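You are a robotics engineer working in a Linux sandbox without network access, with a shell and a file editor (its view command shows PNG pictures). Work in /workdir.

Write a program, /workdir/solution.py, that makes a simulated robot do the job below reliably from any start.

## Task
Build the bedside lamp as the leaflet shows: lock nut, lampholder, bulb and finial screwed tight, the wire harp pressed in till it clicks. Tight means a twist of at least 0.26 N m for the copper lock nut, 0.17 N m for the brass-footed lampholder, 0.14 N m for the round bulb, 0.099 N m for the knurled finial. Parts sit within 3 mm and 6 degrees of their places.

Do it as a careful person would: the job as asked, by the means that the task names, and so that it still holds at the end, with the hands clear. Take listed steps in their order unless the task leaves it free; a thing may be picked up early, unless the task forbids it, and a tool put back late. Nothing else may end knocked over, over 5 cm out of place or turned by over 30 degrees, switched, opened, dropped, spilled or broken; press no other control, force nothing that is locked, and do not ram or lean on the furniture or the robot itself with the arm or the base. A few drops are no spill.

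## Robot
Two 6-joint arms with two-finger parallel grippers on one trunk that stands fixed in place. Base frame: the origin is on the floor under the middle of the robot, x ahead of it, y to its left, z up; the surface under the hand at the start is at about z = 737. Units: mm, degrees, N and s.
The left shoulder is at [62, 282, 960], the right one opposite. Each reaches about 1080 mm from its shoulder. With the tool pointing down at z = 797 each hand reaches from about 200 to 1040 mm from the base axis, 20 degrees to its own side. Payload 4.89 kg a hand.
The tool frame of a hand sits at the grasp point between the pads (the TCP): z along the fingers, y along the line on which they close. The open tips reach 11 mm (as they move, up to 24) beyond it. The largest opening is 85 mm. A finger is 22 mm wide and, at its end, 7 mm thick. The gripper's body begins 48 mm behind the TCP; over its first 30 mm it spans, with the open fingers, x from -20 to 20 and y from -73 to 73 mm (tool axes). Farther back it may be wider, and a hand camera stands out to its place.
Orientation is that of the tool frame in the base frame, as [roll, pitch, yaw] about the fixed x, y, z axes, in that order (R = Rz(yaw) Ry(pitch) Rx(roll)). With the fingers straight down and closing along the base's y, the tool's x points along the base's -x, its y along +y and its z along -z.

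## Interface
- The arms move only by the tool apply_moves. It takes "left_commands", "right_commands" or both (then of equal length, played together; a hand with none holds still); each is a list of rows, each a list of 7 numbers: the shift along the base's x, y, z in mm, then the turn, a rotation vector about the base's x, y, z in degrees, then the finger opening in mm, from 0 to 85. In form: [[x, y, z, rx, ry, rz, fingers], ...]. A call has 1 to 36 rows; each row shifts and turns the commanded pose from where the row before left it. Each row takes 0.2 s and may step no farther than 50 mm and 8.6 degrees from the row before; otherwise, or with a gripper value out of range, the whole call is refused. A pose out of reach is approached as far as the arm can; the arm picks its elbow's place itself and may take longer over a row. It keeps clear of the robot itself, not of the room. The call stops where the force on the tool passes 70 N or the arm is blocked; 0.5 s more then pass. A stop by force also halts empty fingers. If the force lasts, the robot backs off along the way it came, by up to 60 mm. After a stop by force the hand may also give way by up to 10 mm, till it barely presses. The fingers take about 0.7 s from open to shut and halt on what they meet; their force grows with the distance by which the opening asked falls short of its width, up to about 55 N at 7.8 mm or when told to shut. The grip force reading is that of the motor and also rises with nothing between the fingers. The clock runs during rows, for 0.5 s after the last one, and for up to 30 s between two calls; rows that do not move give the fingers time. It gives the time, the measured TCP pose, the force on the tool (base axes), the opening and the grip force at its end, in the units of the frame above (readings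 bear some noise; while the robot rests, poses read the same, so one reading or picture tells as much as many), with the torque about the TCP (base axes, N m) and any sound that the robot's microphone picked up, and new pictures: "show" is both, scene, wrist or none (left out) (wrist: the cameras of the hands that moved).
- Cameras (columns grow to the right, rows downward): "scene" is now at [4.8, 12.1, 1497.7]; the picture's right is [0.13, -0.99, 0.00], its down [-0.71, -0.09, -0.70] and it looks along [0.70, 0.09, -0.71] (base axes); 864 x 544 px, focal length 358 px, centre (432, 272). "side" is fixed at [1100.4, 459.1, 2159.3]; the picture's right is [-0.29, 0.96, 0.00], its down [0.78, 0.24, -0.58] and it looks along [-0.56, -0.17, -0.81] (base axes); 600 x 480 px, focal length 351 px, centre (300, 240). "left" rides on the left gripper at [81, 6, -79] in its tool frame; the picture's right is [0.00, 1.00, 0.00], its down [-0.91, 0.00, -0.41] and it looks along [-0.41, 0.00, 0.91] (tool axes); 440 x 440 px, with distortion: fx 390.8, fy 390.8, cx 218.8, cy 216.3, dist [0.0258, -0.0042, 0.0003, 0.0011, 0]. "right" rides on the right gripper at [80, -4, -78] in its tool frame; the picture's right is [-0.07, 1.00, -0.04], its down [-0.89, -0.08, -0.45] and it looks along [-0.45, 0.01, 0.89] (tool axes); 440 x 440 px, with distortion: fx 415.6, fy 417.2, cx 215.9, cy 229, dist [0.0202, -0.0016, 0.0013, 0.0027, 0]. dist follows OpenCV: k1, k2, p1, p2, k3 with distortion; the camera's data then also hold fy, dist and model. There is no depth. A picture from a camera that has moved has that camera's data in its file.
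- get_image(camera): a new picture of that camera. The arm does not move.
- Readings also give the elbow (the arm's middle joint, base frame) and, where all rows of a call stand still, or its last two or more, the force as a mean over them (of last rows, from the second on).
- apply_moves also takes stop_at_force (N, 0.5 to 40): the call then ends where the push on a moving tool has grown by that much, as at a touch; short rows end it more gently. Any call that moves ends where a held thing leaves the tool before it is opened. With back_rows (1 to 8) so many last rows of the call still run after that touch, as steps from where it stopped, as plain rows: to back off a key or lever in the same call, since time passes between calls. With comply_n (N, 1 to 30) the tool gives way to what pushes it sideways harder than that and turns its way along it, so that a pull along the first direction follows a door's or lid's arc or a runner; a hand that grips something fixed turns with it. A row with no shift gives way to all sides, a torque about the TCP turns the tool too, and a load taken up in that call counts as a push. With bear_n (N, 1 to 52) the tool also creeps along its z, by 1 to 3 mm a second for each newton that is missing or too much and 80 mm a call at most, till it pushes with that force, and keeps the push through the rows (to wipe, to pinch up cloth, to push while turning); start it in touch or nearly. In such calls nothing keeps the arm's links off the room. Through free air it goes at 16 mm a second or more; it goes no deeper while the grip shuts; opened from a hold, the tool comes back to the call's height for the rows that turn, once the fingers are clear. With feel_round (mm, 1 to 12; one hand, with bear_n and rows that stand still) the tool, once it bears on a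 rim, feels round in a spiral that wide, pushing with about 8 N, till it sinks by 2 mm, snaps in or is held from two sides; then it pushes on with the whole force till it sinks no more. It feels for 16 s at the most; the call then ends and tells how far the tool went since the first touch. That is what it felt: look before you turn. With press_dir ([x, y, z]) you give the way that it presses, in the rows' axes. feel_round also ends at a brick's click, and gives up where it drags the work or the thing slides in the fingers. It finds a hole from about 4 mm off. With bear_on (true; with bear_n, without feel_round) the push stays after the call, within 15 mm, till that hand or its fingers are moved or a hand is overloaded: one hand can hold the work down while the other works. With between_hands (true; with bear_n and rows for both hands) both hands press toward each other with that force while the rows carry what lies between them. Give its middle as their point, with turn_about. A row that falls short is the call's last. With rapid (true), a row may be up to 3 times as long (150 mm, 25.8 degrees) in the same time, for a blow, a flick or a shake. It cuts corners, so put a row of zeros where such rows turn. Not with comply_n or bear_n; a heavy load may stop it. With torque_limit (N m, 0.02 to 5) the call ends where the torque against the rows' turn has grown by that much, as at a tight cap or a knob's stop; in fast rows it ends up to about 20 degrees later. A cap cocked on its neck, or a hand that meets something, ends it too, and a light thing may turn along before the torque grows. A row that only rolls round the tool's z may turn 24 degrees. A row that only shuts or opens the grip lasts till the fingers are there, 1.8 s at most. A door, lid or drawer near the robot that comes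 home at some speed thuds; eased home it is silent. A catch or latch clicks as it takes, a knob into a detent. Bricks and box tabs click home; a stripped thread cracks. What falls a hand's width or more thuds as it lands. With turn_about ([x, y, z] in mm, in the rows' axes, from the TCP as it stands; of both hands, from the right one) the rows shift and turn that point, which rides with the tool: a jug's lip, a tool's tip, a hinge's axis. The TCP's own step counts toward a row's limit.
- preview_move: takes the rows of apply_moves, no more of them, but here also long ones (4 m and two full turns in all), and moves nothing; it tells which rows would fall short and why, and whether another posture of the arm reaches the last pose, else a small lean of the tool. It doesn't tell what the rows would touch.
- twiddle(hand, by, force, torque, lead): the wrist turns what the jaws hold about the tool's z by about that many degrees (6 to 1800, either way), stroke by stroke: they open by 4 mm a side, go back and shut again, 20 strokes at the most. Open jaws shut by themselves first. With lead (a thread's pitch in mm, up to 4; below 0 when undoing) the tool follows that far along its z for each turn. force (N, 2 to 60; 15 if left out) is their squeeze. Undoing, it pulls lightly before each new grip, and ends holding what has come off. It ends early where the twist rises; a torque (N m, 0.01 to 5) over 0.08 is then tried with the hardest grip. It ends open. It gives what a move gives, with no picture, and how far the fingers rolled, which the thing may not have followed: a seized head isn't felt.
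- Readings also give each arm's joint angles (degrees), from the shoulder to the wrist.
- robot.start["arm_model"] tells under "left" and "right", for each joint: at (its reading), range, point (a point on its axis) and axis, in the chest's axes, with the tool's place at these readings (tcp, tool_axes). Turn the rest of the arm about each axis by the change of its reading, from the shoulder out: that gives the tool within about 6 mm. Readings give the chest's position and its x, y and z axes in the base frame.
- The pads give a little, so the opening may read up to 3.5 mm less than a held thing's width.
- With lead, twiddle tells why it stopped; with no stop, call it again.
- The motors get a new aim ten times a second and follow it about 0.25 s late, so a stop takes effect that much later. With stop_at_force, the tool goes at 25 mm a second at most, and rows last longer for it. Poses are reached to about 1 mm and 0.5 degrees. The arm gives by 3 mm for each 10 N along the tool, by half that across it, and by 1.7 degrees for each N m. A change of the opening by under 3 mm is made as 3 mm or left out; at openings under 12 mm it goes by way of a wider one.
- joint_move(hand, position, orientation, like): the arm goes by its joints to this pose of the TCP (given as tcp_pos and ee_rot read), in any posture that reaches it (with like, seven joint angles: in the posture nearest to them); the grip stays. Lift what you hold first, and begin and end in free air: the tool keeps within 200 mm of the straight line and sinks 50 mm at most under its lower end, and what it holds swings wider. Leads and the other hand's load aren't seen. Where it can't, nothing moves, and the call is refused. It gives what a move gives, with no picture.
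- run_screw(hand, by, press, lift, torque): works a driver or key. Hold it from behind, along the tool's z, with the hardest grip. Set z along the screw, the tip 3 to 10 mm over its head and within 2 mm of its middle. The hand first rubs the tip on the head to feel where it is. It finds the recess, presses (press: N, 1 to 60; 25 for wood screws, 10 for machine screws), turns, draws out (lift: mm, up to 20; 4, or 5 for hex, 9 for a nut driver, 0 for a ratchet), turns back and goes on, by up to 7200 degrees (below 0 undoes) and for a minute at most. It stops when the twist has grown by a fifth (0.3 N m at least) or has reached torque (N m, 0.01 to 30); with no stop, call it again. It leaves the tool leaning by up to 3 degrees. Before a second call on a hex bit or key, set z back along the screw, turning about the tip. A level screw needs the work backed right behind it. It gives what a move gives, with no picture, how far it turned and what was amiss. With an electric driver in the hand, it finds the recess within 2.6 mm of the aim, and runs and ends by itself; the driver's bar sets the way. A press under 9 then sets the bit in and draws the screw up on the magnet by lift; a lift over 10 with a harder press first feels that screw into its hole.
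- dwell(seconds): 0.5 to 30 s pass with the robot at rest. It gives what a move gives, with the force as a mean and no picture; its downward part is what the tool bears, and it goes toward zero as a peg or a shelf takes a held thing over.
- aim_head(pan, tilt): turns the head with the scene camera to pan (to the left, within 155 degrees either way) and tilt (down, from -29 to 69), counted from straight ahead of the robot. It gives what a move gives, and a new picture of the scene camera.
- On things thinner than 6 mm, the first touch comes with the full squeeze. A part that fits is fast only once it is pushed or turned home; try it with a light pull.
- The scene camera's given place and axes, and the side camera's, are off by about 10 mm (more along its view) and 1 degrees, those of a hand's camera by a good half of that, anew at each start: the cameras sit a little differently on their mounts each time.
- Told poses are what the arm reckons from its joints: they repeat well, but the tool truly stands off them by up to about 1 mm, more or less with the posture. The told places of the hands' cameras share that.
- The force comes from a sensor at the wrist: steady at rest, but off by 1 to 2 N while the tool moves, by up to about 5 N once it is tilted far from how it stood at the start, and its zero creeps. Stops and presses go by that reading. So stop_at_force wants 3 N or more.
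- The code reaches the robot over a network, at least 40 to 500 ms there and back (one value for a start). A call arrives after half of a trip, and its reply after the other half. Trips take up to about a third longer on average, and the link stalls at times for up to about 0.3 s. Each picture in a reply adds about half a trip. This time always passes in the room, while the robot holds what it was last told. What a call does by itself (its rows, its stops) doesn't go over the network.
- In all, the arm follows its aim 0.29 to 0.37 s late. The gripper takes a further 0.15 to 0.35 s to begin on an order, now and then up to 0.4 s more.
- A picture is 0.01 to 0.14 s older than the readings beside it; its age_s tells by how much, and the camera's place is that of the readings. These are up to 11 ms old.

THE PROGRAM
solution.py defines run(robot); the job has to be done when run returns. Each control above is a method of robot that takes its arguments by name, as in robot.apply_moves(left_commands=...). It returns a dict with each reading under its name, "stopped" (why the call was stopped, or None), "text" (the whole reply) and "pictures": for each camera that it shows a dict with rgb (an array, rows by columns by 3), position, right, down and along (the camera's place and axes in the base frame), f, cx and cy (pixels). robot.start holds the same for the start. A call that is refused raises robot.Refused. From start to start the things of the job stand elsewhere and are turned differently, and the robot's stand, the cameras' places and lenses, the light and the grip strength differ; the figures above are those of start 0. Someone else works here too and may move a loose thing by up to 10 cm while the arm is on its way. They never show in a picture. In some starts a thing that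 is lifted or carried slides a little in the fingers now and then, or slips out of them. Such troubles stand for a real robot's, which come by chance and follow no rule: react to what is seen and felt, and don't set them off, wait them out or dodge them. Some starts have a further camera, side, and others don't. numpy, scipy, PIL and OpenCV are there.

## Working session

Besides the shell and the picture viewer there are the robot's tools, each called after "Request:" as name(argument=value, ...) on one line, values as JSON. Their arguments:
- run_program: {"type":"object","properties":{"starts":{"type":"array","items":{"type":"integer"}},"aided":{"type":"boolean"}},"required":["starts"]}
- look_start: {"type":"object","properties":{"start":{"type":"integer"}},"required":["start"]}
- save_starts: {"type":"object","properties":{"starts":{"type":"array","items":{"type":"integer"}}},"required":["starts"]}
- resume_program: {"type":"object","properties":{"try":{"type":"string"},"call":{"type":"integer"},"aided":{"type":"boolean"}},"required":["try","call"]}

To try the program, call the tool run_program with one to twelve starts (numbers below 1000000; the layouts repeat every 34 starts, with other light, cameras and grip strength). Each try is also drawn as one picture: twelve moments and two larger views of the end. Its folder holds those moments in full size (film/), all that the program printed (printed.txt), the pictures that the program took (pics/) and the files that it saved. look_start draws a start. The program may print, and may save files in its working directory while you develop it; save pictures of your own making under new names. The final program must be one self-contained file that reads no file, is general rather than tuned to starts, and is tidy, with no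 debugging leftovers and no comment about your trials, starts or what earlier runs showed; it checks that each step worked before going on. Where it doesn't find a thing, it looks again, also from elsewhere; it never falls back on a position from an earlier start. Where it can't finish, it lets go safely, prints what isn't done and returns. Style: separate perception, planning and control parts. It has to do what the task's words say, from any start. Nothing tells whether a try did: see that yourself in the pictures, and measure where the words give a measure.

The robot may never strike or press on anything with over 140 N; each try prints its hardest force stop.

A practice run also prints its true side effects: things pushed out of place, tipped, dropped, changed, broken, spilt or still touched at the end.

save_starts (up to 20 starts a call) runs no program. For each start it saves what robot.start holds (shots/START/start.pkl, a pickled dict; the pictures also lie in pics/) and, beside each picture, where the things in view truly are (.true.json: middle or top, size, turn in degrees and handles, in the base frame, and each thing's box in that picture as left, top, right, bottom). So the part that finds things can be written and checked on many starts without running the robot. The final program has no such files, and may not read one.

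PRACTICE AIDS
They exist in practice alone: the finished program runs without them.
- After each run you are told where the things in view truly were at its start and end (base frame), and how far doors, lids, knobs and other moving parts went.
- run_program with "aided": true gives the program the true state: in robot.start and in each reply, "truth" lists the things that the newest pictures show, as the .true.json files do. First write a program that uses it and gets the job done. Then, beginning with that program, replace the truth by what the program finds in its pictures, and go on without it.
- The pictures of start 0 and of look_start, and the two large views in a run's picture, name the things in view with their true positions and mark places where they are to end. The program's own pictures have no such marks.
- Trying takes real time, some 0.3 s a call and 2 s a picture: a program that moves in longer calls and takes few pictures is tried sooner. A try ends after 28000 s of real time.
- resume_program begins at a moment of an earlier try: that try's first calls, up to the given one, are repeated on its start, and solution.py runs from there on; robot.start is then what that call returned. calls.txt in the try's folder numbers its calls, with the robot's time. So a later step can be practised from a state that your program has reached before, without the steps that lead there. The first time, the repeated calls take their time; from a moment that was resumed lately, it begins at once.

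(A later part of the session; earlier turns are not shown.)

View /workdir/dev/v.png

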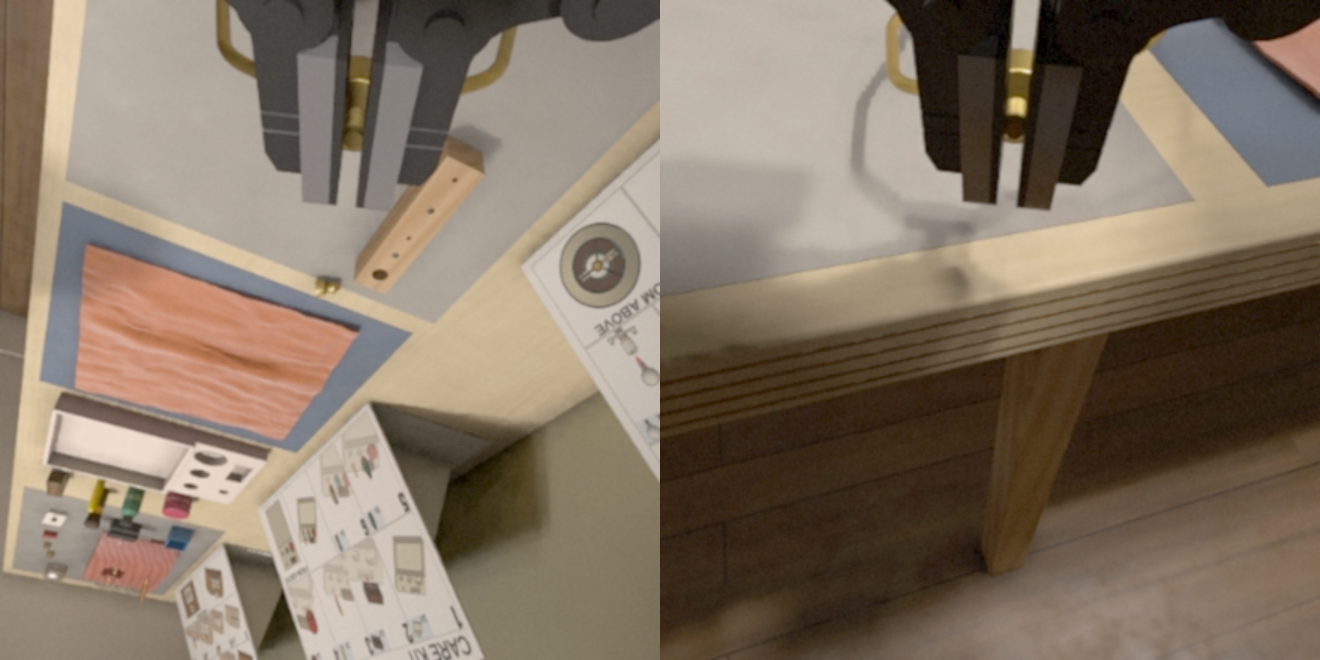

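```bash
cd /workdir && python3 dev/build.py plain | grep -v "unused local"; wc -l src/*.py; cat src/40_control.py
```

```text
unused: {'Step'}
long lines: [527, 1063, 1117, 1239, 1894, 1945, 2153, 2345, 2803]
   136 src/00_head.py
   382 src/10_models.py
   846 src/20_perception.py
   588 src/30_planning.py
   343 src/40_control.py
   512 src/50_job.py
  2807 total


# ======================================================================================
# Control
# ======================================================================================

TOUCH = 4  # the push at which a careful move stops
START_TURN = 100  # by how much a part is turned on to its thread before it is let go
SPIRAL = [np.zeros(3)] + [heading(yaw) * radius for radius, count in ((1.6, 6), (3.2, 10))
                          for yaw in np.arange(count) * 360 / count]


class Snag(Exception):
    """Something did not go as planned; the job looks again and retries."""


class Bump(Snag):
    """An arm ran into something unforeseen."""


class Arm:
    """One arm with its gripper and its camera."""

    MOST_ROWS = 36

    def __init__(self, robot, readings, hand):
        self.robot, self.readings, self.hand = robot, readings, hand
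        self.camera = Camera()
        self.aim = self.pose  # the pose asked for; the tool stands off it by what it presses with
        self.fingers = WIDE_OPEN  # the opening asked for
        self.grasp = None  # how it holds what it carries
        self.zero = np.zeros(3)  # what the force read while the tool last touched nothing

    def _read(self, name):
        return np.array(self.readings[f'{self.hand}_{name}'], float)

    @property
    def pose(self):
        return Pose(self._read('tcp_pos'), Rotation.from_euler('xyz', self._read('ee_rot'), degrees=True).as_matrix())

    @property
    def opening(self):
        return float(np.clip(self._read('grip_width'), 0, WIDE_OPEN))

    @property
    def force(self):
        return self._read('contact_force') - self.zero

    @property
    def twist(self):
        return self._read('wrist_torque')[2]

    @property
    def load(self):
        """What it carries, in the base frame."""
        return self.grasp and self.grasp.held.at(self.pose @ self.grasp.held.pose)

    @property
    def catch(self):
        """Whether the harp's catch was last heard to be 'shut' or 'open'; None before it is first pressed."""
        return self.readings.get('catch')

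    @catch.setter
    def catch(self, state):
        self.readings['catch'] = state

    def listen(self):
        for sound in re.findall(r'snap|click|pop', ' '.join(re.findall(r'heard.*', self.readings['text']))):
            self.catch = self.catch and ('open' if sound == 'pop' else 'shut')

    def look(self):
        picture = self.robot.get_image(camera=self.hand)['pictures'][self.hand]
        return View(picture, self.camera, self.pose, self.opening, self.load)

    def play(self, path, **limits):
        """Steps through the poses, a row each; tells whether one of the limits stopped it."""
        for chunk in itertools.batched(path, self.MOST_ROWS):
            rows = []
            for pose in chunk:
                step = np.round(np.r_[pose.p - self.aim.p, turn_vector(pose.R @ self.aim.R.T), self.fingers], 1)
                self.aim = Pose(self.aim.p + step[:3], turn(step[3:6]) @ self.aim.R)
                rows.append(step.tolist())
            try:
                self.readings.update(self.robot.apply_moves(**{f'{self.hand}_commands': rows}, **limits))
                self.listen()
                reason = self.readings['stopped'] or ('out of reach' in self.readings['text'] and 'out of reach')
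            except self.robot.Refused as refusal:
                reason = f'a move was refused ({refusal})'
            if reason:
                self.aim = self.pose
                if 'asked' in reason and limits:
                    return True
                raise (Bump if 'its limit' in reason or 'blocked' in reason else Snag)(reason)
        return False

    def rest(self):
        """Stands still for a moment, for steady readings."""
        self.play([self.aim] * 3)

    def tare(self):
        """Takes the present force as that of a free tool."""
        self.rest()
        self.zero = self._read('contact_force')

    def set_fingers(self, opening):
        self.fingers = float(np.clip(opening, 0, WIDE_OPEN))
        self.play([self.aim])

    @property
    def empty(self):
        return self.opening < self.fingers + 1.4

    def holds(self, grasp):
        return not self.empty and (grasp.nudges or abs(self.opening - grasp.width) < 2.5 + 0.06 * grasp.width)

    def follow(self, legs, pace=1.0):
        """Runs along the legs through free air, easing into and out of each."""
        path = []
        for leg in legs:
            count = int(np.ceil(leg.steps((25 if leg.plumb else 42) * pace, 8 * pace)))
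            speeds = np.r_[0.3, 0.7, np.ones(max(count - 2, 0)), 0.7, 0.3, 0]
            path += [leg.at(share) for share in np.cumsum(speeds) / speeds.sum()]
        self.play(path)
        if length(self.pose.p - self.aim.p) > 8:
            self.aim = self.pose
            raise Snag('the arm fell short of a pose')
        self.settle(path[-1])

    def settle(self, goal):
        """Makes a short move through free air, and corrects it if the tool ends off the goal."""
        for last in (False, True):
            leg = Leg(self.aim, goal)
            if leg.steps(0.2, 0.2) > 1:
                self.play([*map(leg.at, np.linspace(0, 1, int(leg.steps(6, 4)) + 2)[1:]), goal])
            if last or Leg(self.pose, goal).steps(1.1, 1.0) < 1:
                break
            self.aim = self.pose

    def shift(self, way):
        """Moves the aim, whether or not the tool is free to follow."""
        self.play([self.aim.shifted(way * share) for share in (*np.linspace(0, 1, int(length(way) / 4) + 2)[1:], 1, 1)])

    def feel(self, goal, slowly=4, force=TOUCH):
        """Moves straight to the goal, the last stretch slowly; tells whether it touched something first."""
        leg = Leg(self.aim, goal)
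        distance = max(length(goal.p - leg.start.p), 0.1)
        marks = np.r_[np.arange(0, distance - slowly, 4.5), np.arange(max(distance - slowly, 0), distance, 1), distance]
        return self.play([*map(leg.at, marks[1:] / distance), goal], stop_at_force=force)

    def give(self, force):
        """The shift of the aim that adds this force to what the tool exerts, by the arm's springiness."""
        axis = self.pose.axis
        return 0.17 * (force + axis * (axis @ force))

    def ease(self):
        """Yields to what the hand holds till next to no force is left."""
        for _ in range(5):
            if length(self.force) < 1.8:
                break
            self.shift(1.1 * self.give(self.force))

    def roll(self, angle, rate, pitch=0.0, aside=0.0, **limits):
        """Turns clockwise, seen from above, by at most `rate` a row, sinking by the pitch for each turn.

        The axis is the tool's own, or lies so far aside along the pads.
        """
        start = self.aim
        return self.play([start.turned(turn(-Z * done), start(X * aside)).shifted(-Z * pitch * done / 360)
                          for done in np.linspace(0, angle, int(abs(angle) / rate) + 2)[1:]], **limits)

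    @property
    def wound(self):
        return wound(self.hand, self.pose)

    def close_on(self, grasp):
        """Comes down on a part from where it hovers and grips it."""
        self.settle(Pose(np.r_[grasp.tool.p[:2], self.aim.p[2]], grasp.tool.R))
        touched, short = self.feel(grasp.tool), self.pose.p[2] - grasp.tool.p[2]
        if touched or short > 3.5:
            self.shift(self.pose.p - self.aim.p + Z * 2)
            if short > 2.5:
                raise Snag(f'the hand met something above the {grasp.thing.kind.name}')
        else:
            self.settle(grasp.tool)
        self.set_fingers(grasp.width - grasp.thing.kind.squeeze)
        if not grasp.nudges and not self.holds(grasp):
            self.set_fingers(grasp.opening)
            raise Snag(f'the fingers did not close on the {grasp.thing.kind.name}')
        self.grasp = grasp

    def let_go(self):
        """Opens the fingers; if one of them is under the part, draws them back so that the hand is free to rise."""
        grasp, self.grasp = self.grasp, None
        self.set_fingers(grasp.opening)
        slant = abs(self.pose.R[2, 1])
        if slant > 0.25:
            self.settle(self.aim.shifted(-self.pose.axis * 40 * slant))


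def enter(arm, mouth, depth):
    """Feeds the held part in by this depth from the pose at which it meets its counterpart, feeling round if it must."""
    arm.tare()
    for offset in SPIRAL:
        tool = arm.grasp.tool_for(mouth.shifted(offset))
        arm.settle(tool.shifted(Z * 3))
        if not arm.feel(tool.shifted(-Z * depth), slowly=depth + 3) or arm.pose.p[2] < tool.p[2] - 0.7 * depth:
            return
        if arm.pose.p[2] > tool.p[2] + 2.5:
            mouth = mouth.shifted(Z * 1.5)
        arm.shift(Z * 3)
    raise Snag(f'the {arm.grasp.held.kind.name} does not go in')


def lower(arm, height):
    """Lowers the held part to this height, yielding where it binds; tells whether it came to rest."""
    stalls = 0
    while stalls < 7:
        before = arm.pose.p[2]
        if not arm.feel(arm.aim.shifted(Z * (height - 2.5 - arm.load.pose.p[2])), slowly=7):
            return False
        stalls += arm.pose.p[2] > before - 3
        if arm.load.pose.p[2] < height + 2 + min(stalls, 2):
            break
        arm.shift(-Z)
        binding = level(arm.force)
        arm.shift(Z + arm.give(binding) + 0.4 * unit(binding))
    return True


def press_till_click(arm, depth, most=58):
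    """Presses straight down, ever harder, till the harp's catch shuts; by this depth and force at the most."""
    arm.catch, lowest = 'open', arm.pose.p[2] - depth
    for _ in range(25):
        if arm.catch == 'shut' or arm.force[2] > most or arm.pose.p[2] < lowest:
            break
        arm.shift(arm.give(-Z * 5 + 0.6 * level(arm.force) * (arm.force[2] > 3)))
    arm.shift(arm.give(arm.force))
    if arm.catch != 'shut':
        raise Snag('the harp did not click')


def keep_harp_in(arm):
    """If the harp has popped out under the part that the fingers grip, presses it home again."""
    if arm.catch == 'open' and not arm.empty:
        press_till_click(arm, 8)


def loosen(arm, grasp):
    """Opens the fingers just enough to turn round a part on the lamp."""
    keep_harp_in(arm)
    arm.set_fingers(grasp.width + 7)


def resists_pull(arm):
    """Whether the held part is fast on the lamp, by a light pull."""
    keep_harp_in(arm)
    arm.ease()
    for _ in range(2):
        arm.shift(Z * 1.3)
        if arm.force[2] < -2.2 or arm.catch == 'open':
            arm.ease()
            keep_harp_in(arm)
            return True
    return False


def start_thread(arm, mouth, thread):
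    """Sets the held part on its thread and turns it under a light, straight push, till it holds."""
    for offset in SPIRAL[:7]:
        tool = arm.grasp.tool_for(mouth.shifted(offset))
        arm.settle(tool.shifted(Z * 4))
        arm.tare()
        if not arm.feel(tool.shifted(-Z * 8), slowly=12):
            break
        aside = level(arm.load.pose.p - arm.pose.p) @ arm.pose.R[:, 0]
        for _ in range(4):
            arm.shift(arm.give(arm.force - Z * 3))
            arm.roll(START_TURN / 4, 8, thread.pitch, aside)
        if resists_pull(arm):
            return
        arm.shift(Z * 2)
        arm.roll(-START_TURN, 8)
    raise Snag(f'the thread does not take the {arm.grasp.held.kind.name}')


def centre_by_touch(arm, grasp):
    """Closes on a part of the lamp from two sides in turn, and each time yields till the lamp stands free."""
    for angle in (90, 0):
        loosen(arm, grasp)
        arm.roll(angle - ROLL_LIMIT - arm.wound, 23)
        arm.tare()
        arm.set_fingers(grasp.width - 4)
        arm.rest()
        arm.ease()


def tighten(arm, grasp, thread):
    """Turns a seated part on in small steps till it is well tight; returns the twist that two steps in a row reached.

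    The hand leans on the lamp meanwhile, so that the foot stays put, and leaves off if the pads slide down.
    No torque limit is used here, as the wrist turns back a little after such a stop.
    """
    loosen(arm, grasp)
    arm.roll(min(0, ROLL_LIMIT - 110 - arm.wound), 23)
    arm.rest()
    free, height, twists, reached = arm.twist, arm.pose.p[2], [0], 0
    arm.set_fingers(grasp.width - (6 if grasp.thing.kind.rolls else WIDE_OPEN))
    arm.shift(-Z * thread.lean)
    while reached < 1.4 * thread.tight + 0.12 and len(twists) * thread.nudge < (100 if reached > 0.06 else 30):
        arm.roll(thread.nudge, 4)
        twists.append(arm.twist - free)
        reached = max(reached, min(twists[-2:]))
        if arm.pose.p[2] < height - 2.3:
            break
    arm.shift(Z * thread.lean)
    return reached


def screw_down(arm, grasp, thread, expected):
    """Screws a part down stroke by stroke, slowly from two thirds of the expected turn on; returns the twist reached.

    If the pads slip before that is well over what is asked, a smaller margin will do after each new grip.
    """
    centre_by_touch(arm, grasp)
    turned, reached, margin = 0, 0, 1.3
    for _ in range(int(expected / (2 * ROLL_LIMIT)) + 12):
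        loosen(arm, grasp)
        arm.roll(-ROLL_LIMIT - arm.wound, 23)
        arm.set_fingers(grasp.width - 4)
        if not arm.holds(grasp):
            raise Snag(f'the {grasp.thing.kind.name} is not between the fingers')
        pitch = thread.pitch * (turned < expected)
        quick = np.clip(0.67 * expected - turned, 0, 2 * ROLL_LIMIT)
        seated = any(arm.roll(angle, rate, pitch, torque_limit=0.08)
                     for angle, rate in ((quick, 23), (2 * ROLL_LIMIT - quick, 8)) if angle > 1)
        turned += arm.wound + ROLL_LIMIT
        twist = tighten(arm, grasp, thread) if seated else 0
        reached = max(reached, twist)
        if reached > margin * thread.tight and twist > 0.06:
            keep_harp_in(arm)
            return reached
        margin = max(margin - 0.1 * (twist > 0.06), 1.03)
    raise Snag(f'the {grasp.thing.kind.name} does not get tight')
```

```bash
cd /workdir && cat src/50_job.py
```

```text
# ======================================================================================
# The job
# ======================================================================================

ATTEMPTS = 9  # at each step
BUMPS = 1  # how often an arm may run into something before the job is given up
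SEARCH_ORDER = ('shade', 'harp', 'cup', 'barrel', 'ball', 'cone', 'nut', 'ring', 'bulb', 'lampholder', 'saddle',
                'sleeve', 'finial')  # the most telling first, so that they are not taken for others


class Job:
    def __init__(self, robot):
        readings = dict(robot.start)
        self.arms = {hand: Arm(robot, readings, hand) for hand in SIDES}
        self.scene = Scene()
        self.steps = list(STEPS)  # those still to do
        self.fast = False  # whether the lamp has been felt or heard to hold it
        self.at_lamp = False  # whether the lamp has been worked on since it was last checked
        self.last_seen = None  # where a part was when it went missing
        self.harp_home = None
        self.bumps = 0

    # ---- Moving about

    def travel(self, arm, goal, opening=None):
        """Takes the arm to a pose, after the other has made way unless it holds something."""
        other = self.arms[other_hand(arm.hand)]
        if not other.grasp and length(other.pose.p - parking(other.hand).p) > 10:
            self.drive(other, parking(other.hand))
        self.drive(arm, goal, opening)

    def drive(self, arm, goal, opening=None):
        other = self.arms[other_hand(arm.hand)]
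        legs = plan_route(Terrain(self.scene), arm.hand, arm.aim, goal, opening or arm.opening,
                          arm.grasp and arm.grasp.held, posture(other.hand, other.pose, slack=180).spheres)
        if not legs:
            raise Snag(f'the {arm.hand} hand has no free way')
        if opening and abs(opening - arm.fingers) > 2:
            if len(legs) > 1 and legs[0].plumb:
                arm.follow([legs.pop(0)])
            arm.set_fingers(opening)
        arm.follow(legs, 0.75 if arm.grasp else 1)
        if arm.grasp and not arm.holds(arm.grasp):
            raise Snag(f'the {arm.grasp.held.kind.name} has slipped')

    def rise(self, arm):
        """Lifts the hand straight up to where it can look at what is under it."""
        rise = max((up for up in range(15, HOVER + 1, 10) if posture(arm.hand, arm.pose.shifted(Z * up), 3)), default=10)
        arm.follow([Leg(arm.aim, arm.aim.shifted(Z * rise))], 0.5)

    def look_from(self, hand, poses):
        views = []
        for pose in poses:
            self.travel(self.arms[hand], pose, WIDE_OPEN)
            views.append(self.arms[hand].look())
        return views

    def look_at(self, target, distance, tilts=(-15, 10, 35), count=2):
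        return self.look_from(*plan_looks(self.scene, target, distance, tilts, count))

    def sweep(self):
        """Pictures of the whole kit."""
        top = max((thing.points[:, 2].max() for thing in self.scene.things(self.scene.leaflet)), default=0)
        height = max(self.scene.table + 310, top + 40)
        return [view for hand in ('right', 'left') for view in self.look_from(hand, survey_poses(hand, height))]

    # ---- Finding things

    def survey(self):
        """Calibrates the cameras and finds the table, the fixtures, the lamp's foot and the parts."""
        scene = self.scene = Scene()
        views = self.sweep()
        by_camera = {arm.camera: [view for view in views if view.camera is arm.camera] for arm in self.arms.values()}
        spots = np.vstack([calibrate(*pair) for pair in by_camera.items()])
        for pair in by_camera.items():
            balance(*pair)
        scene.leaflet = find_leaflet(spots, scene.table)
        search = Search(views, scene.things())
        score, scene.lamp = search.find(KINDS['foot'], scene, (0,), Freedom((15, 15, 10), scale=0.04))
        if score < LIKELY:
            raise Snag("the lamp's foot is not to be seen")
        scene.table, scene.scale = scene.lamp.pose.p[2], scene.lamp.scale
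        search.claim(scene.lamp)
        score, scene.block = search.find(KINDS['block'], scene, (0,))
        if score < LIKELY:
            raise Snag("the harp's block is not to be seen")
        search.claim(scene.block)
        doubtful = [scene.loose.index(thing) for thing in self.collect(search, fallen=False)]
        scene.refine(by_camera)
        scene.surroundings = Terrain.around(scene.bench)
        self.restock([scene.loose[i] for i in doubtful])

    def missing(self):
        """The kinds of the parts that are still needed and whose place is not known."""
        known = [*self.scene.loose, self.scene.mounted, *(arm.load for arm in self.arms.values())]
        lacking = Counter(step.kind for step in self.steps) - Counter(thing.kind for thing in known if thing)
        return sorted(lacking.elements(), key=lambda kind: SEARCH_ORDER.index(kind.name))

    def collect(self, search, fallen):
        """Adds the missing parts that the search finds to the scene, the sure ones first; returns the others."""
        scene, doubtful = self.scene, []
        for least in (SURE, LIKELY):
            for kind in self.missing():
                score, thing = harp_in(scene.block, search.sight) if kind.name == 'harp' else (0, None)
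                if score < LIKELY:
                    score, thing = search.find(kind, scene, kind.rests + kind.fallen * fallen)
                if score > least:
                    scene.swap(None, thing)
                    if score > SURE:
                        search.claim(thing)
                    if score <= SURE or thing.rolled:
                        doubtful.append(thing)
        return doubtful

    def confirm(self, doubtful):
        """Looks closely at doubtful finds, and keeps what bears the look; returns the near misses with their scores."""
        scene, near_misses = self.scene, []
        for thing in doubtful:
            search = Search(self.look_at(thing.middle, 170, count=5 if thing.rolled else 3), scene.things(*doubtful))
            scene.swap(thing, None)
            score, found = search.find(thing.kind, scene, thing.kind.rests + thing.kind.fallen, hints=[thing])
            same = score > LIKELY and length(found.middle - thing.middle) < 30
            if score > (CONFIRMED if same else SURE + 0.1):
                scene.swap(None, found)
            if not same or score <= CONFIRMED:
                scene.mistaken.append(thing)
                near_misses += [(score, found)] if same else []
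        return near_misses

    def restock(self, doubtful=()):
        """Finds the missing parts: round where one was last seen, then all over the table, then from closer by.

        A faint find counts only if nothing better turns up anywhere.
        """
        scene = self.scene
        near_misses = self.confirm(doubtful)
        rounds = [self.sweep] + [partial(self.look_at, spot, 240) for spot in search_spots(scene)]
        if self.last_seen is not None:
            rounds.insert(0, partial(self.look_at, np.r_[self.last_seen[:2], scene.table], 330, count=3))
        for take_views in rounds:
            if self.missing():
                search = Search(take_views(), scene.things())
                for _ in range(3):
                    doubtful = self.collect(search, fallen=True)
                    near_misses += self.confirm(doubtful)
                    if not doubtful:
                        break
        for _, thing in sorted(near_misses, key=first, reverse=True):
            if thing.kind in self.missing() and not any(overlap(thing, other) for other in scene.loose):
                scene.swap(None, thing)
        self.last_seen, scene.mistaken = None, []
        if self.missing():
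            raise Snag(f'the {self.missing()[0].name} is not to be seen')

    def recount(self):
        """Forgets the parts that are no longer seen where they were."""
        scene, views = self.scene, self.sweep()
        for thing in scene.loose:
            scene.swap(thing, sight_resting(Sight(views, scene.things(thing)), thing))

    def check_lamp(self, step):
        """Finds the lamp again, and the present step's part if that is on it; till then room is left for the part."""
        scene = self.scene
        scene.mounted = scene.mounted or scene.on_lamp(step.kind, step.entry)
        for _ in range(2):
            views = self.look_at(scene.lamp.place(Z * (step.landing + step.kind.shape.height)), 240, (30, 10), 3)
            sight = Sight(views, scene.things(scene.lamp))
            backing, lamp = locate_lamp(sight, scene.lamp)
            if backing > BACKED:
                scene.lamp = lamp.kind.period and turn_to_saddle(sight, lamp) or lamp
                scene.mounted, self.at_lamp = find_on_lamp(Sight(views, [scene.lamp]), scene, step, self.fast), False
                return
            score, lamp = Search(self.sweep(), scene.things(scene.lamp)).find(scene.lamp.kind, scene, (0,))
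            scene.lamp = lamp if score > LIKELY else scene.lamp
        raise Snag('the lamp does not stand where it can be seen')

    def sight_saddle(self):
        """Measures the heading of the saddle, which turns a little while the parts above it are tightened."""
        scene = self.scene
        sight = Sight(self.look_at(scene.lamp.place(Z * SADDLE_SEAT), 220, count=3), scene.things(scene.lamp))
        backing, lamp = locate_lamp(sight, scene.lamp)
        lamp = backing > BACKED and turn_to_saddle(sight, lamp)
        if not lamp:
            self.at_lamp = True
            raise Snag('the saddle is not to be seen')
        scene.lamp = lamp

    def inspect(self, step, arm, home=False):
        """Lifts the hand off the part on the lamp and makes sure that this sits where it should."""
        scene = self.scene
        self.rise(arm)
        scene.mounted = find_on_lamp(Sight([arm.look()], [scene.lamp]), scene, step, self.fast)
        if not sits_right(scene, step, scene.mounted, home):
            self.check_lamp(step)
        if not sits_right(scene, step, scene.mounted, home):
            raise Snag(f'the {step.kind.name} does not sit in its place')

    # ---- Handling parts

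    def take(self, grasp):
        """Hovers over a part, aims afresh by what it sees there, and grips it; returns the arm."""
        scene, arm, thing = self.scene, self.arms[grasp.hand], grasp.thing
        with scene.trying(grasp.tool):
            self.travel(arm, grasp.tool.shifted(Z * HOVER), grasp.opening)
        seen = sight_resting(Sight([arm.look()], scene.things(thing)), thing)
        if thing is scene.lamp:
            self.at_lamp, scene.lamp = True, seen or thing
        else:
            scene.swap(thing, seen)
        self.last_seen = thing.middle
        grasp = seen and length(seen.handle - thing.handle) < 6 and regrasp(grasp, seen, scene.table)
        if not grasp or Leg(arm.pose, grasp.tool).steps(1e9, 12) > 1:
            raise Snag(f'the {thing.kind.name} is not where it was')
        with scene.trying(grasp.tool):
            arm.close_on(grasp)
        scene.swap(seen, None)
        if thing.kind.name == 'harp' and not self.harp_home and not seen.lying:
            self.harp_home = seen.pose
        return arm

    def sight_load(self, arm, views):
        backing, held = locate_held(views, arm.grasp.held)
        if backing > BACKED:
            arm.grasp = replace(arm.grasp, held=held)

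    def leave(self, arm, expected):
        """Lets go of the part and looks whether it rests as expected; one that may have turned is searched for anew."""
        scene, unsure = self.scene, expected.rolled or arm.grasp.nudges
        self.last_seen = expected.middle
        arm.let_go()
        self.rise(arm)
        if not unsure:
            scene.swap(None, sight_resting(Sight([arm.look()], scene.things()), expected))

    def set_down(self, arm, goal):
        """Sets the part on the table, allowing for how it has moved in the fingers where the hand has room for that."""
        planned = arm.grasp.tool_for(goal)
        self.travel(arm, planned.shifted(Z * 30))
        if not arm.grasp.nudges:
            self.sight_load(arm, [arm.look()])
        tool = arm.grasp.tool_for(goal)
        cramped = Terrain(self.scene).cost(arm.hand, tool.shifted(Z * 3), arm.grasp.width + FINGER_ROOM) == np.inf
        arm.settle((planned if cramped else tool).shifted(Z * 25))
        arm.feel(arm.aim.shifted(-Z * 29), slowly=9)
        self.leave(arm, comes_to_rest(arm.load, self.scene.table))

    def shift(self, move):
        """Moves a part to another spot, unless the closing fingers only turn it where it lies."""
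        arm = self.take(move.grasp)
        if arm.empty:
            self.leave(arm, arm.load)
        else:
            self.rise(arm)
            self.set_down(arm, move.goal)

    def put_back(self, arm):
        """Frees a hand: what the lamp holds fast stays there, the harp goes into its block, the rest on a free spot."""
        scene, load = self.scene, arm.load
        arm.rest()
        on_lamp = self.at_lamp and load.pose.p[2] < scene.on_lamp(load.kind, self.steps[0].entry + 2).pose.p[2]
        if load.kind.name == 'foot' or arm.empty or (on_lamp and arm.feel(arm.aim.shifted(Z * 12), slowly=12)):
            self.last_seen = load.middle
            arm.let_go()
        elif load.kind.name == 'harp' and not arm.grasp.thing.lying:
            mouth = self.harp_home.shifted(Z * (BLOCK.height - HARP_IN_BLOCK[2]) * scene.scale)
            self.travel(arm, arm.grasp.tool_for(mouth).shifted(Z * 12))
            self.sight_load(arm, [arm.look()])
            enter(arm, mouth, 6)
            lower(arm, self.harp_home.p[2])
            self.leave(arm, arm.load)
        else:
            terrain = Terrain(scene)
            rest = comes_to_rest(arm.grasp.thing, scene.table)
            options = plan_set_down(terrain, free_spots(scene, terrain, arm.hand, load.reach), arm.grasp, rest.pose.R)
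            self.set_down(arm, options[0][1] if options else arm.grasp.tool @ arm.grasp.held.pose)

    def make_room(self, thing):
        """Frees a part that no hand can get at: holds the harp aside, or moves a neighbour well away."""
        scene = self.scene
        near = neighbours(scene, thing)
        for other in near:
            moves = other.kind.name == 'harp' and plan_harp_aside(scene, other, thing)
            if moves:
                helper = self.take(moves[0].grasp)
                self.rise(helper)
                self.travel(helper, helper.grasp.tool_for(moves[0].goal))
                self.shift(moves[1])
                return self.put_back(helper)
        for other in near:
            move = other.kind.name != 'harp' and plan_shifting(
                scene, plan_grasps(scene, other), lambda after, moved: moved not in neighbours(after, thing))
            if move:
                return self.shift(move)
        self.last_seen = thing.middle
        scene.swap(thing, None)
        raise Snag(f'no hand can get at the {thing.kind.name}')

    def clear_away(self, parts):
        """Moves one of the parts to a free spot, or makes room for that."""
        move = next(filter(None, (plan_shifting(self.scene, plan_grasps(self.scene, part)) for part in parts)), None)
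        if move:
            self.shift(move)
        else:
            self.make_room(parts[0])

    # ---- Building

    def bring_lamp_near(self, clear_way):
        """Draws the lamp to where a hand can work on it from above; moves parts out of its way only if asked to."""
        scene = self.scene
        for _ in range(12):
            if reach_of(scene.lamp.pose.p)[0] < WORKING_REACH:
                break
            self.restock()
            site, in_way = plan_site(scene)
            if site is None or (in_way and not clear_way):
                break
            scene.site = site
            if in_way:
                self.clear_away(in_way)
            else:
                self.slide_lamp(site)
        scene.site = None

    def slide_lamp(self, site):
        scene = self.scene
        grasp = plan_sliding(scene, site)
        if not grasp:
            raise Snag('no hand can move the lamp')
        arm = self.take(grasp)
        height = arm.pose.p[2]
        arm.shift(Z * 9)
        blocked = arm.feel(arm.aim.shifted(level(site - scene.lamp.pose.p)), force=3 * TOUCH)
        arm.feel(arm.aim.shifted(Z * (height - arm.aim.p[2])), slowly=20, force=3.5 * TOUCH)
        scene.lamp = scene.lamp.at(Pose(np.r_[arm.load.handle[:2], scene.lamp.pose.p[2]], scene.lamp.pose.R))
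        arm.let_go()
        self.rise(arm)
        if blocked:
            raise Snag('the lamp met something on its way')
        self.at_lamp = False

    def fetch(self, step):
        """Gets the step's part into a hand so that it can go on the lamp; returns the arm."""
        scene = self.scene
        for _ in range(8):
            self.restock()
            parts = [thing for thing in scene.loose if thing.kind is step.kind]
            moves = [move for move in (plan_part(scene, step, part) for part in parts) if move]
            move = min(moves, key=lambda option: (option.goal is not None, option.grasp.cost), default=None)
            if move and not move.goal:
                arm = self.take(move.grasp)
                self.rise(arm)
                return arm
            if move:
                self.shift(move)
            elif reach_of(scene.lamp.pose.p)[0] > WORKING_REACH and plan_grasps(scene, parts[0]):
                self.bring_lamp_near(clear_way=True)
            else:
                self.make_room(parts[0])
        raise Snag(f'the {step.kind.name} cannot be brought into a good grip')

    def sight_lamp(self, arm, views):
        """Updates the part's place in the hand and, if the same pictures show enough of it, the lamp's place."""
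        scene = self.scene
        self.sight_load(arm, views[-2:] if len(views) < 3 else views[-1:])
        sight = Sight(views)
        if extent(sight.outlines(scene.lamp)) > 150:
            backing, lamp = locate_lamp(sight, scene.lamp)
            if backing < BACKED:
                raise Snag('the lamp is not where it was')
            scene.lamp = lamp

    def line_up(self, step, arm):
        """Holds the part over the lamp and measures both; returns the heading for the part, and the views."""
        scene = self.scene
        for _ in range(4):
            before, views = arm.grasp.held.pose, []
            cost, yaw = plan_seating(scene, Terrain(scene), step, arm.grasp)
            if cost == np.inf:
                break
            for pose in plan_sightings(scene, arm.grasp, scene.on_lamp(step.kind, step.entry, yaw)):
                self.travel(arm, pose)
                views.append(arm.look())
            self.at_lamp = True
            self.sight_lamp(arm, views)
            change = before.inverse @ arm.grasp.held.pose
            if length(change.p) < 6 and length(turn_vector(change.R)) < 5:
                return yaw, views
        raise Snag(f'the {step.kind.name} lies badly in the hand')

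    def put_on(self, step, arm):
        """Brings the held part over the lamp, lines it up by sight, sets it on and lets go."""
        scene, kind = self.scene, step.kind
        yaw, views = self.line_up(step, arm)
        self.travel(arm, arm.grasp.tool_for(scene.on_lamp(kind, scene.lamp.shape.height + 25, yaw).pose))
        if scene.lamp.shape.height > step.entry + 10:
            if arm.feel(arm.grasp.tool_for(scene.on_lamp(kind, step.entry + 9, yaw).pose), slowly=0):
                raise Snag(f'the {kind.name} met the lamp too early')
            self.sight_lamp(arm, views + [arm.look()])
        mouth = scene.on_lamp(kind, step.entry, yaw).pose
        if kind.perches:
            start_thread(arm, mouth, step.thread)
            self.fast = True
        else:
            height = scene.on_lamp(kind, step.landing).pose.p[2]
            enter(arm, mouth, 5)
            if kind.name == 'harp':
                press_till_click(arm, arm.load.pose.p[2] - height + 4)
                self.fast = True
            elif not lower(arm, height) and step.thread and not arm.feel(arm.aim.shifted(-Z * 4)):
                raise Snag(f'the {kind.name} has not met its thread')
        arm.let_go()
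        self.inspect(step, arm)

    def screw_home(self, step):
        """Centres a hand on the part that rests on its thread and screws it tight."""
        scene, thread = self.scene, step.thread
        grasp = plan_screwing(scene, scene.mounted)
        arm = self.arms[grasp.hand]
        self.at_lamp = True
        self.travel(arm, grasp.tool.turned(turn(-Z * 110), grasp.tool.p).shifted(Z * 35), grasp.opening + 20)
        views = [arm.look()]
        for _ in range(2):
            arm.roll(-120, 23)
            arm.rest()
            views.append(arm.look())
        part = centre_on_lamp(Sight(views), scene, scene.mounted)
        grasp = plan_screwing(scene, part)
        arm.set_fingers(grasp.opening)
        arm.settle(Pose(grasp.tool.p + Z * 35, tool_axes(tool_yaw(arm.pose))))
        if arm.feel(Pose(grasp.tool.p, arm.pose.R)):
            raise Snag(f'the hand met something above the {step.kind.name}')
        arm.settle(Pose(grasp.tool.p, tool_axes(tool_yaw(arm.pose))))
        self.fast = False
        twist = screw_down(arm, grasp, thread, thread.travel / thread.pitch * 360 - START_TURN * step.kind.perches)
        self.fast = True
        arm.set_fingers(grasp.opening)
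        self.inspect(step, arm, home=True)
        if arm.catch == 'open':
            raise Snag('the harp has popped out')
        print(f'The {step.kind.name} is tight at {twist:.2f} N m.')

    def build(self, step):
        """Carries out one step of the leaflet, from wherever an earlier attempt left it."""
        scene = self.scene
        if scene.mounted and not self.fast and not sits_right(scene, step, scene.mounted):
            scene.swap(None, scene.mounted)
            scene.mounted = None
        if not scene.mounted:
            self.fast = False
            if not scene.lamp.kind.period:
                self.bring_lamp_near(clear_way=step.kind.name == 'saddle')
            for _ in range(4):
                self.restock()
                parts = shut_in(scene, step)
                if not parts:
                    break
                self.clear_away(parts)
            if step.kind.name == 'harp':
                self.sight_saddle()
            self.put_on(step, self.fetch(step))
        if step.thread:
            self.screw_home(step)
        scene.lamp = scene.lamp_with(step.kind, step.seat, scene.mounted.pose.R)
        self.steps, scene.mounted, self.fast, self.at_lamp = self.steps[1:], None, False, False

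    def free_hands(self):
        for arm in sorted(self.arms.values(), key=lambda one: bool(one.grasp and one.load.kind.name == 'harp')):
            if arm.grasp:
                self.put_back(arm)
            elif arm.fingers < arm.opening - 1:
                arm.set_fingers(arm.opening + FINGER_ROOM)

    def succeeds(self, action):
        """Carries out an action; tells whether that worked, and says what was amiss if not."""
        try:
            action()
            return True
        except Exception as trouble:
            print(f'{type(trouble).__name__}: {trouble}.')
            self.bumps += isinstance(trouble, Bump)
            return False

    def persist(self, action):
        """Tries an action till it works, putting things in order between the attempts; tells whether it did."""
        def attempt(count):
            self.free_hands()
            if count % 3 == 2:
                self.recount()
            if self.at_lamp:
                self.check_lamp(self.steps[0])
            action()

        return any(self.succeeds(partial(attempt, count)) for count in range(ATTEMPTS) if self.bumps <= BUMPS)

    def withdraw(self):
        """Lets go of everything and takes the hands clear."""
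        for action in (self.free_hands, *(partial(self.drive, arm, parking(hand)) for hand, arm in self.arms.items())):
            any(self.succeeds(action) for _ in range(3))

    def run(self):
        going = self.persist(self.survey)
        while going and self.steps:
            going = self.persist(partial(self.build, self.steps[0]))
        self.withdraw()
        print('Not done: ' + ', '.join(step.kind.name for step in self.steps) + '.' if self.steps else 'The lamp is built.')


def run(robot):
    Job(robot).run()
```

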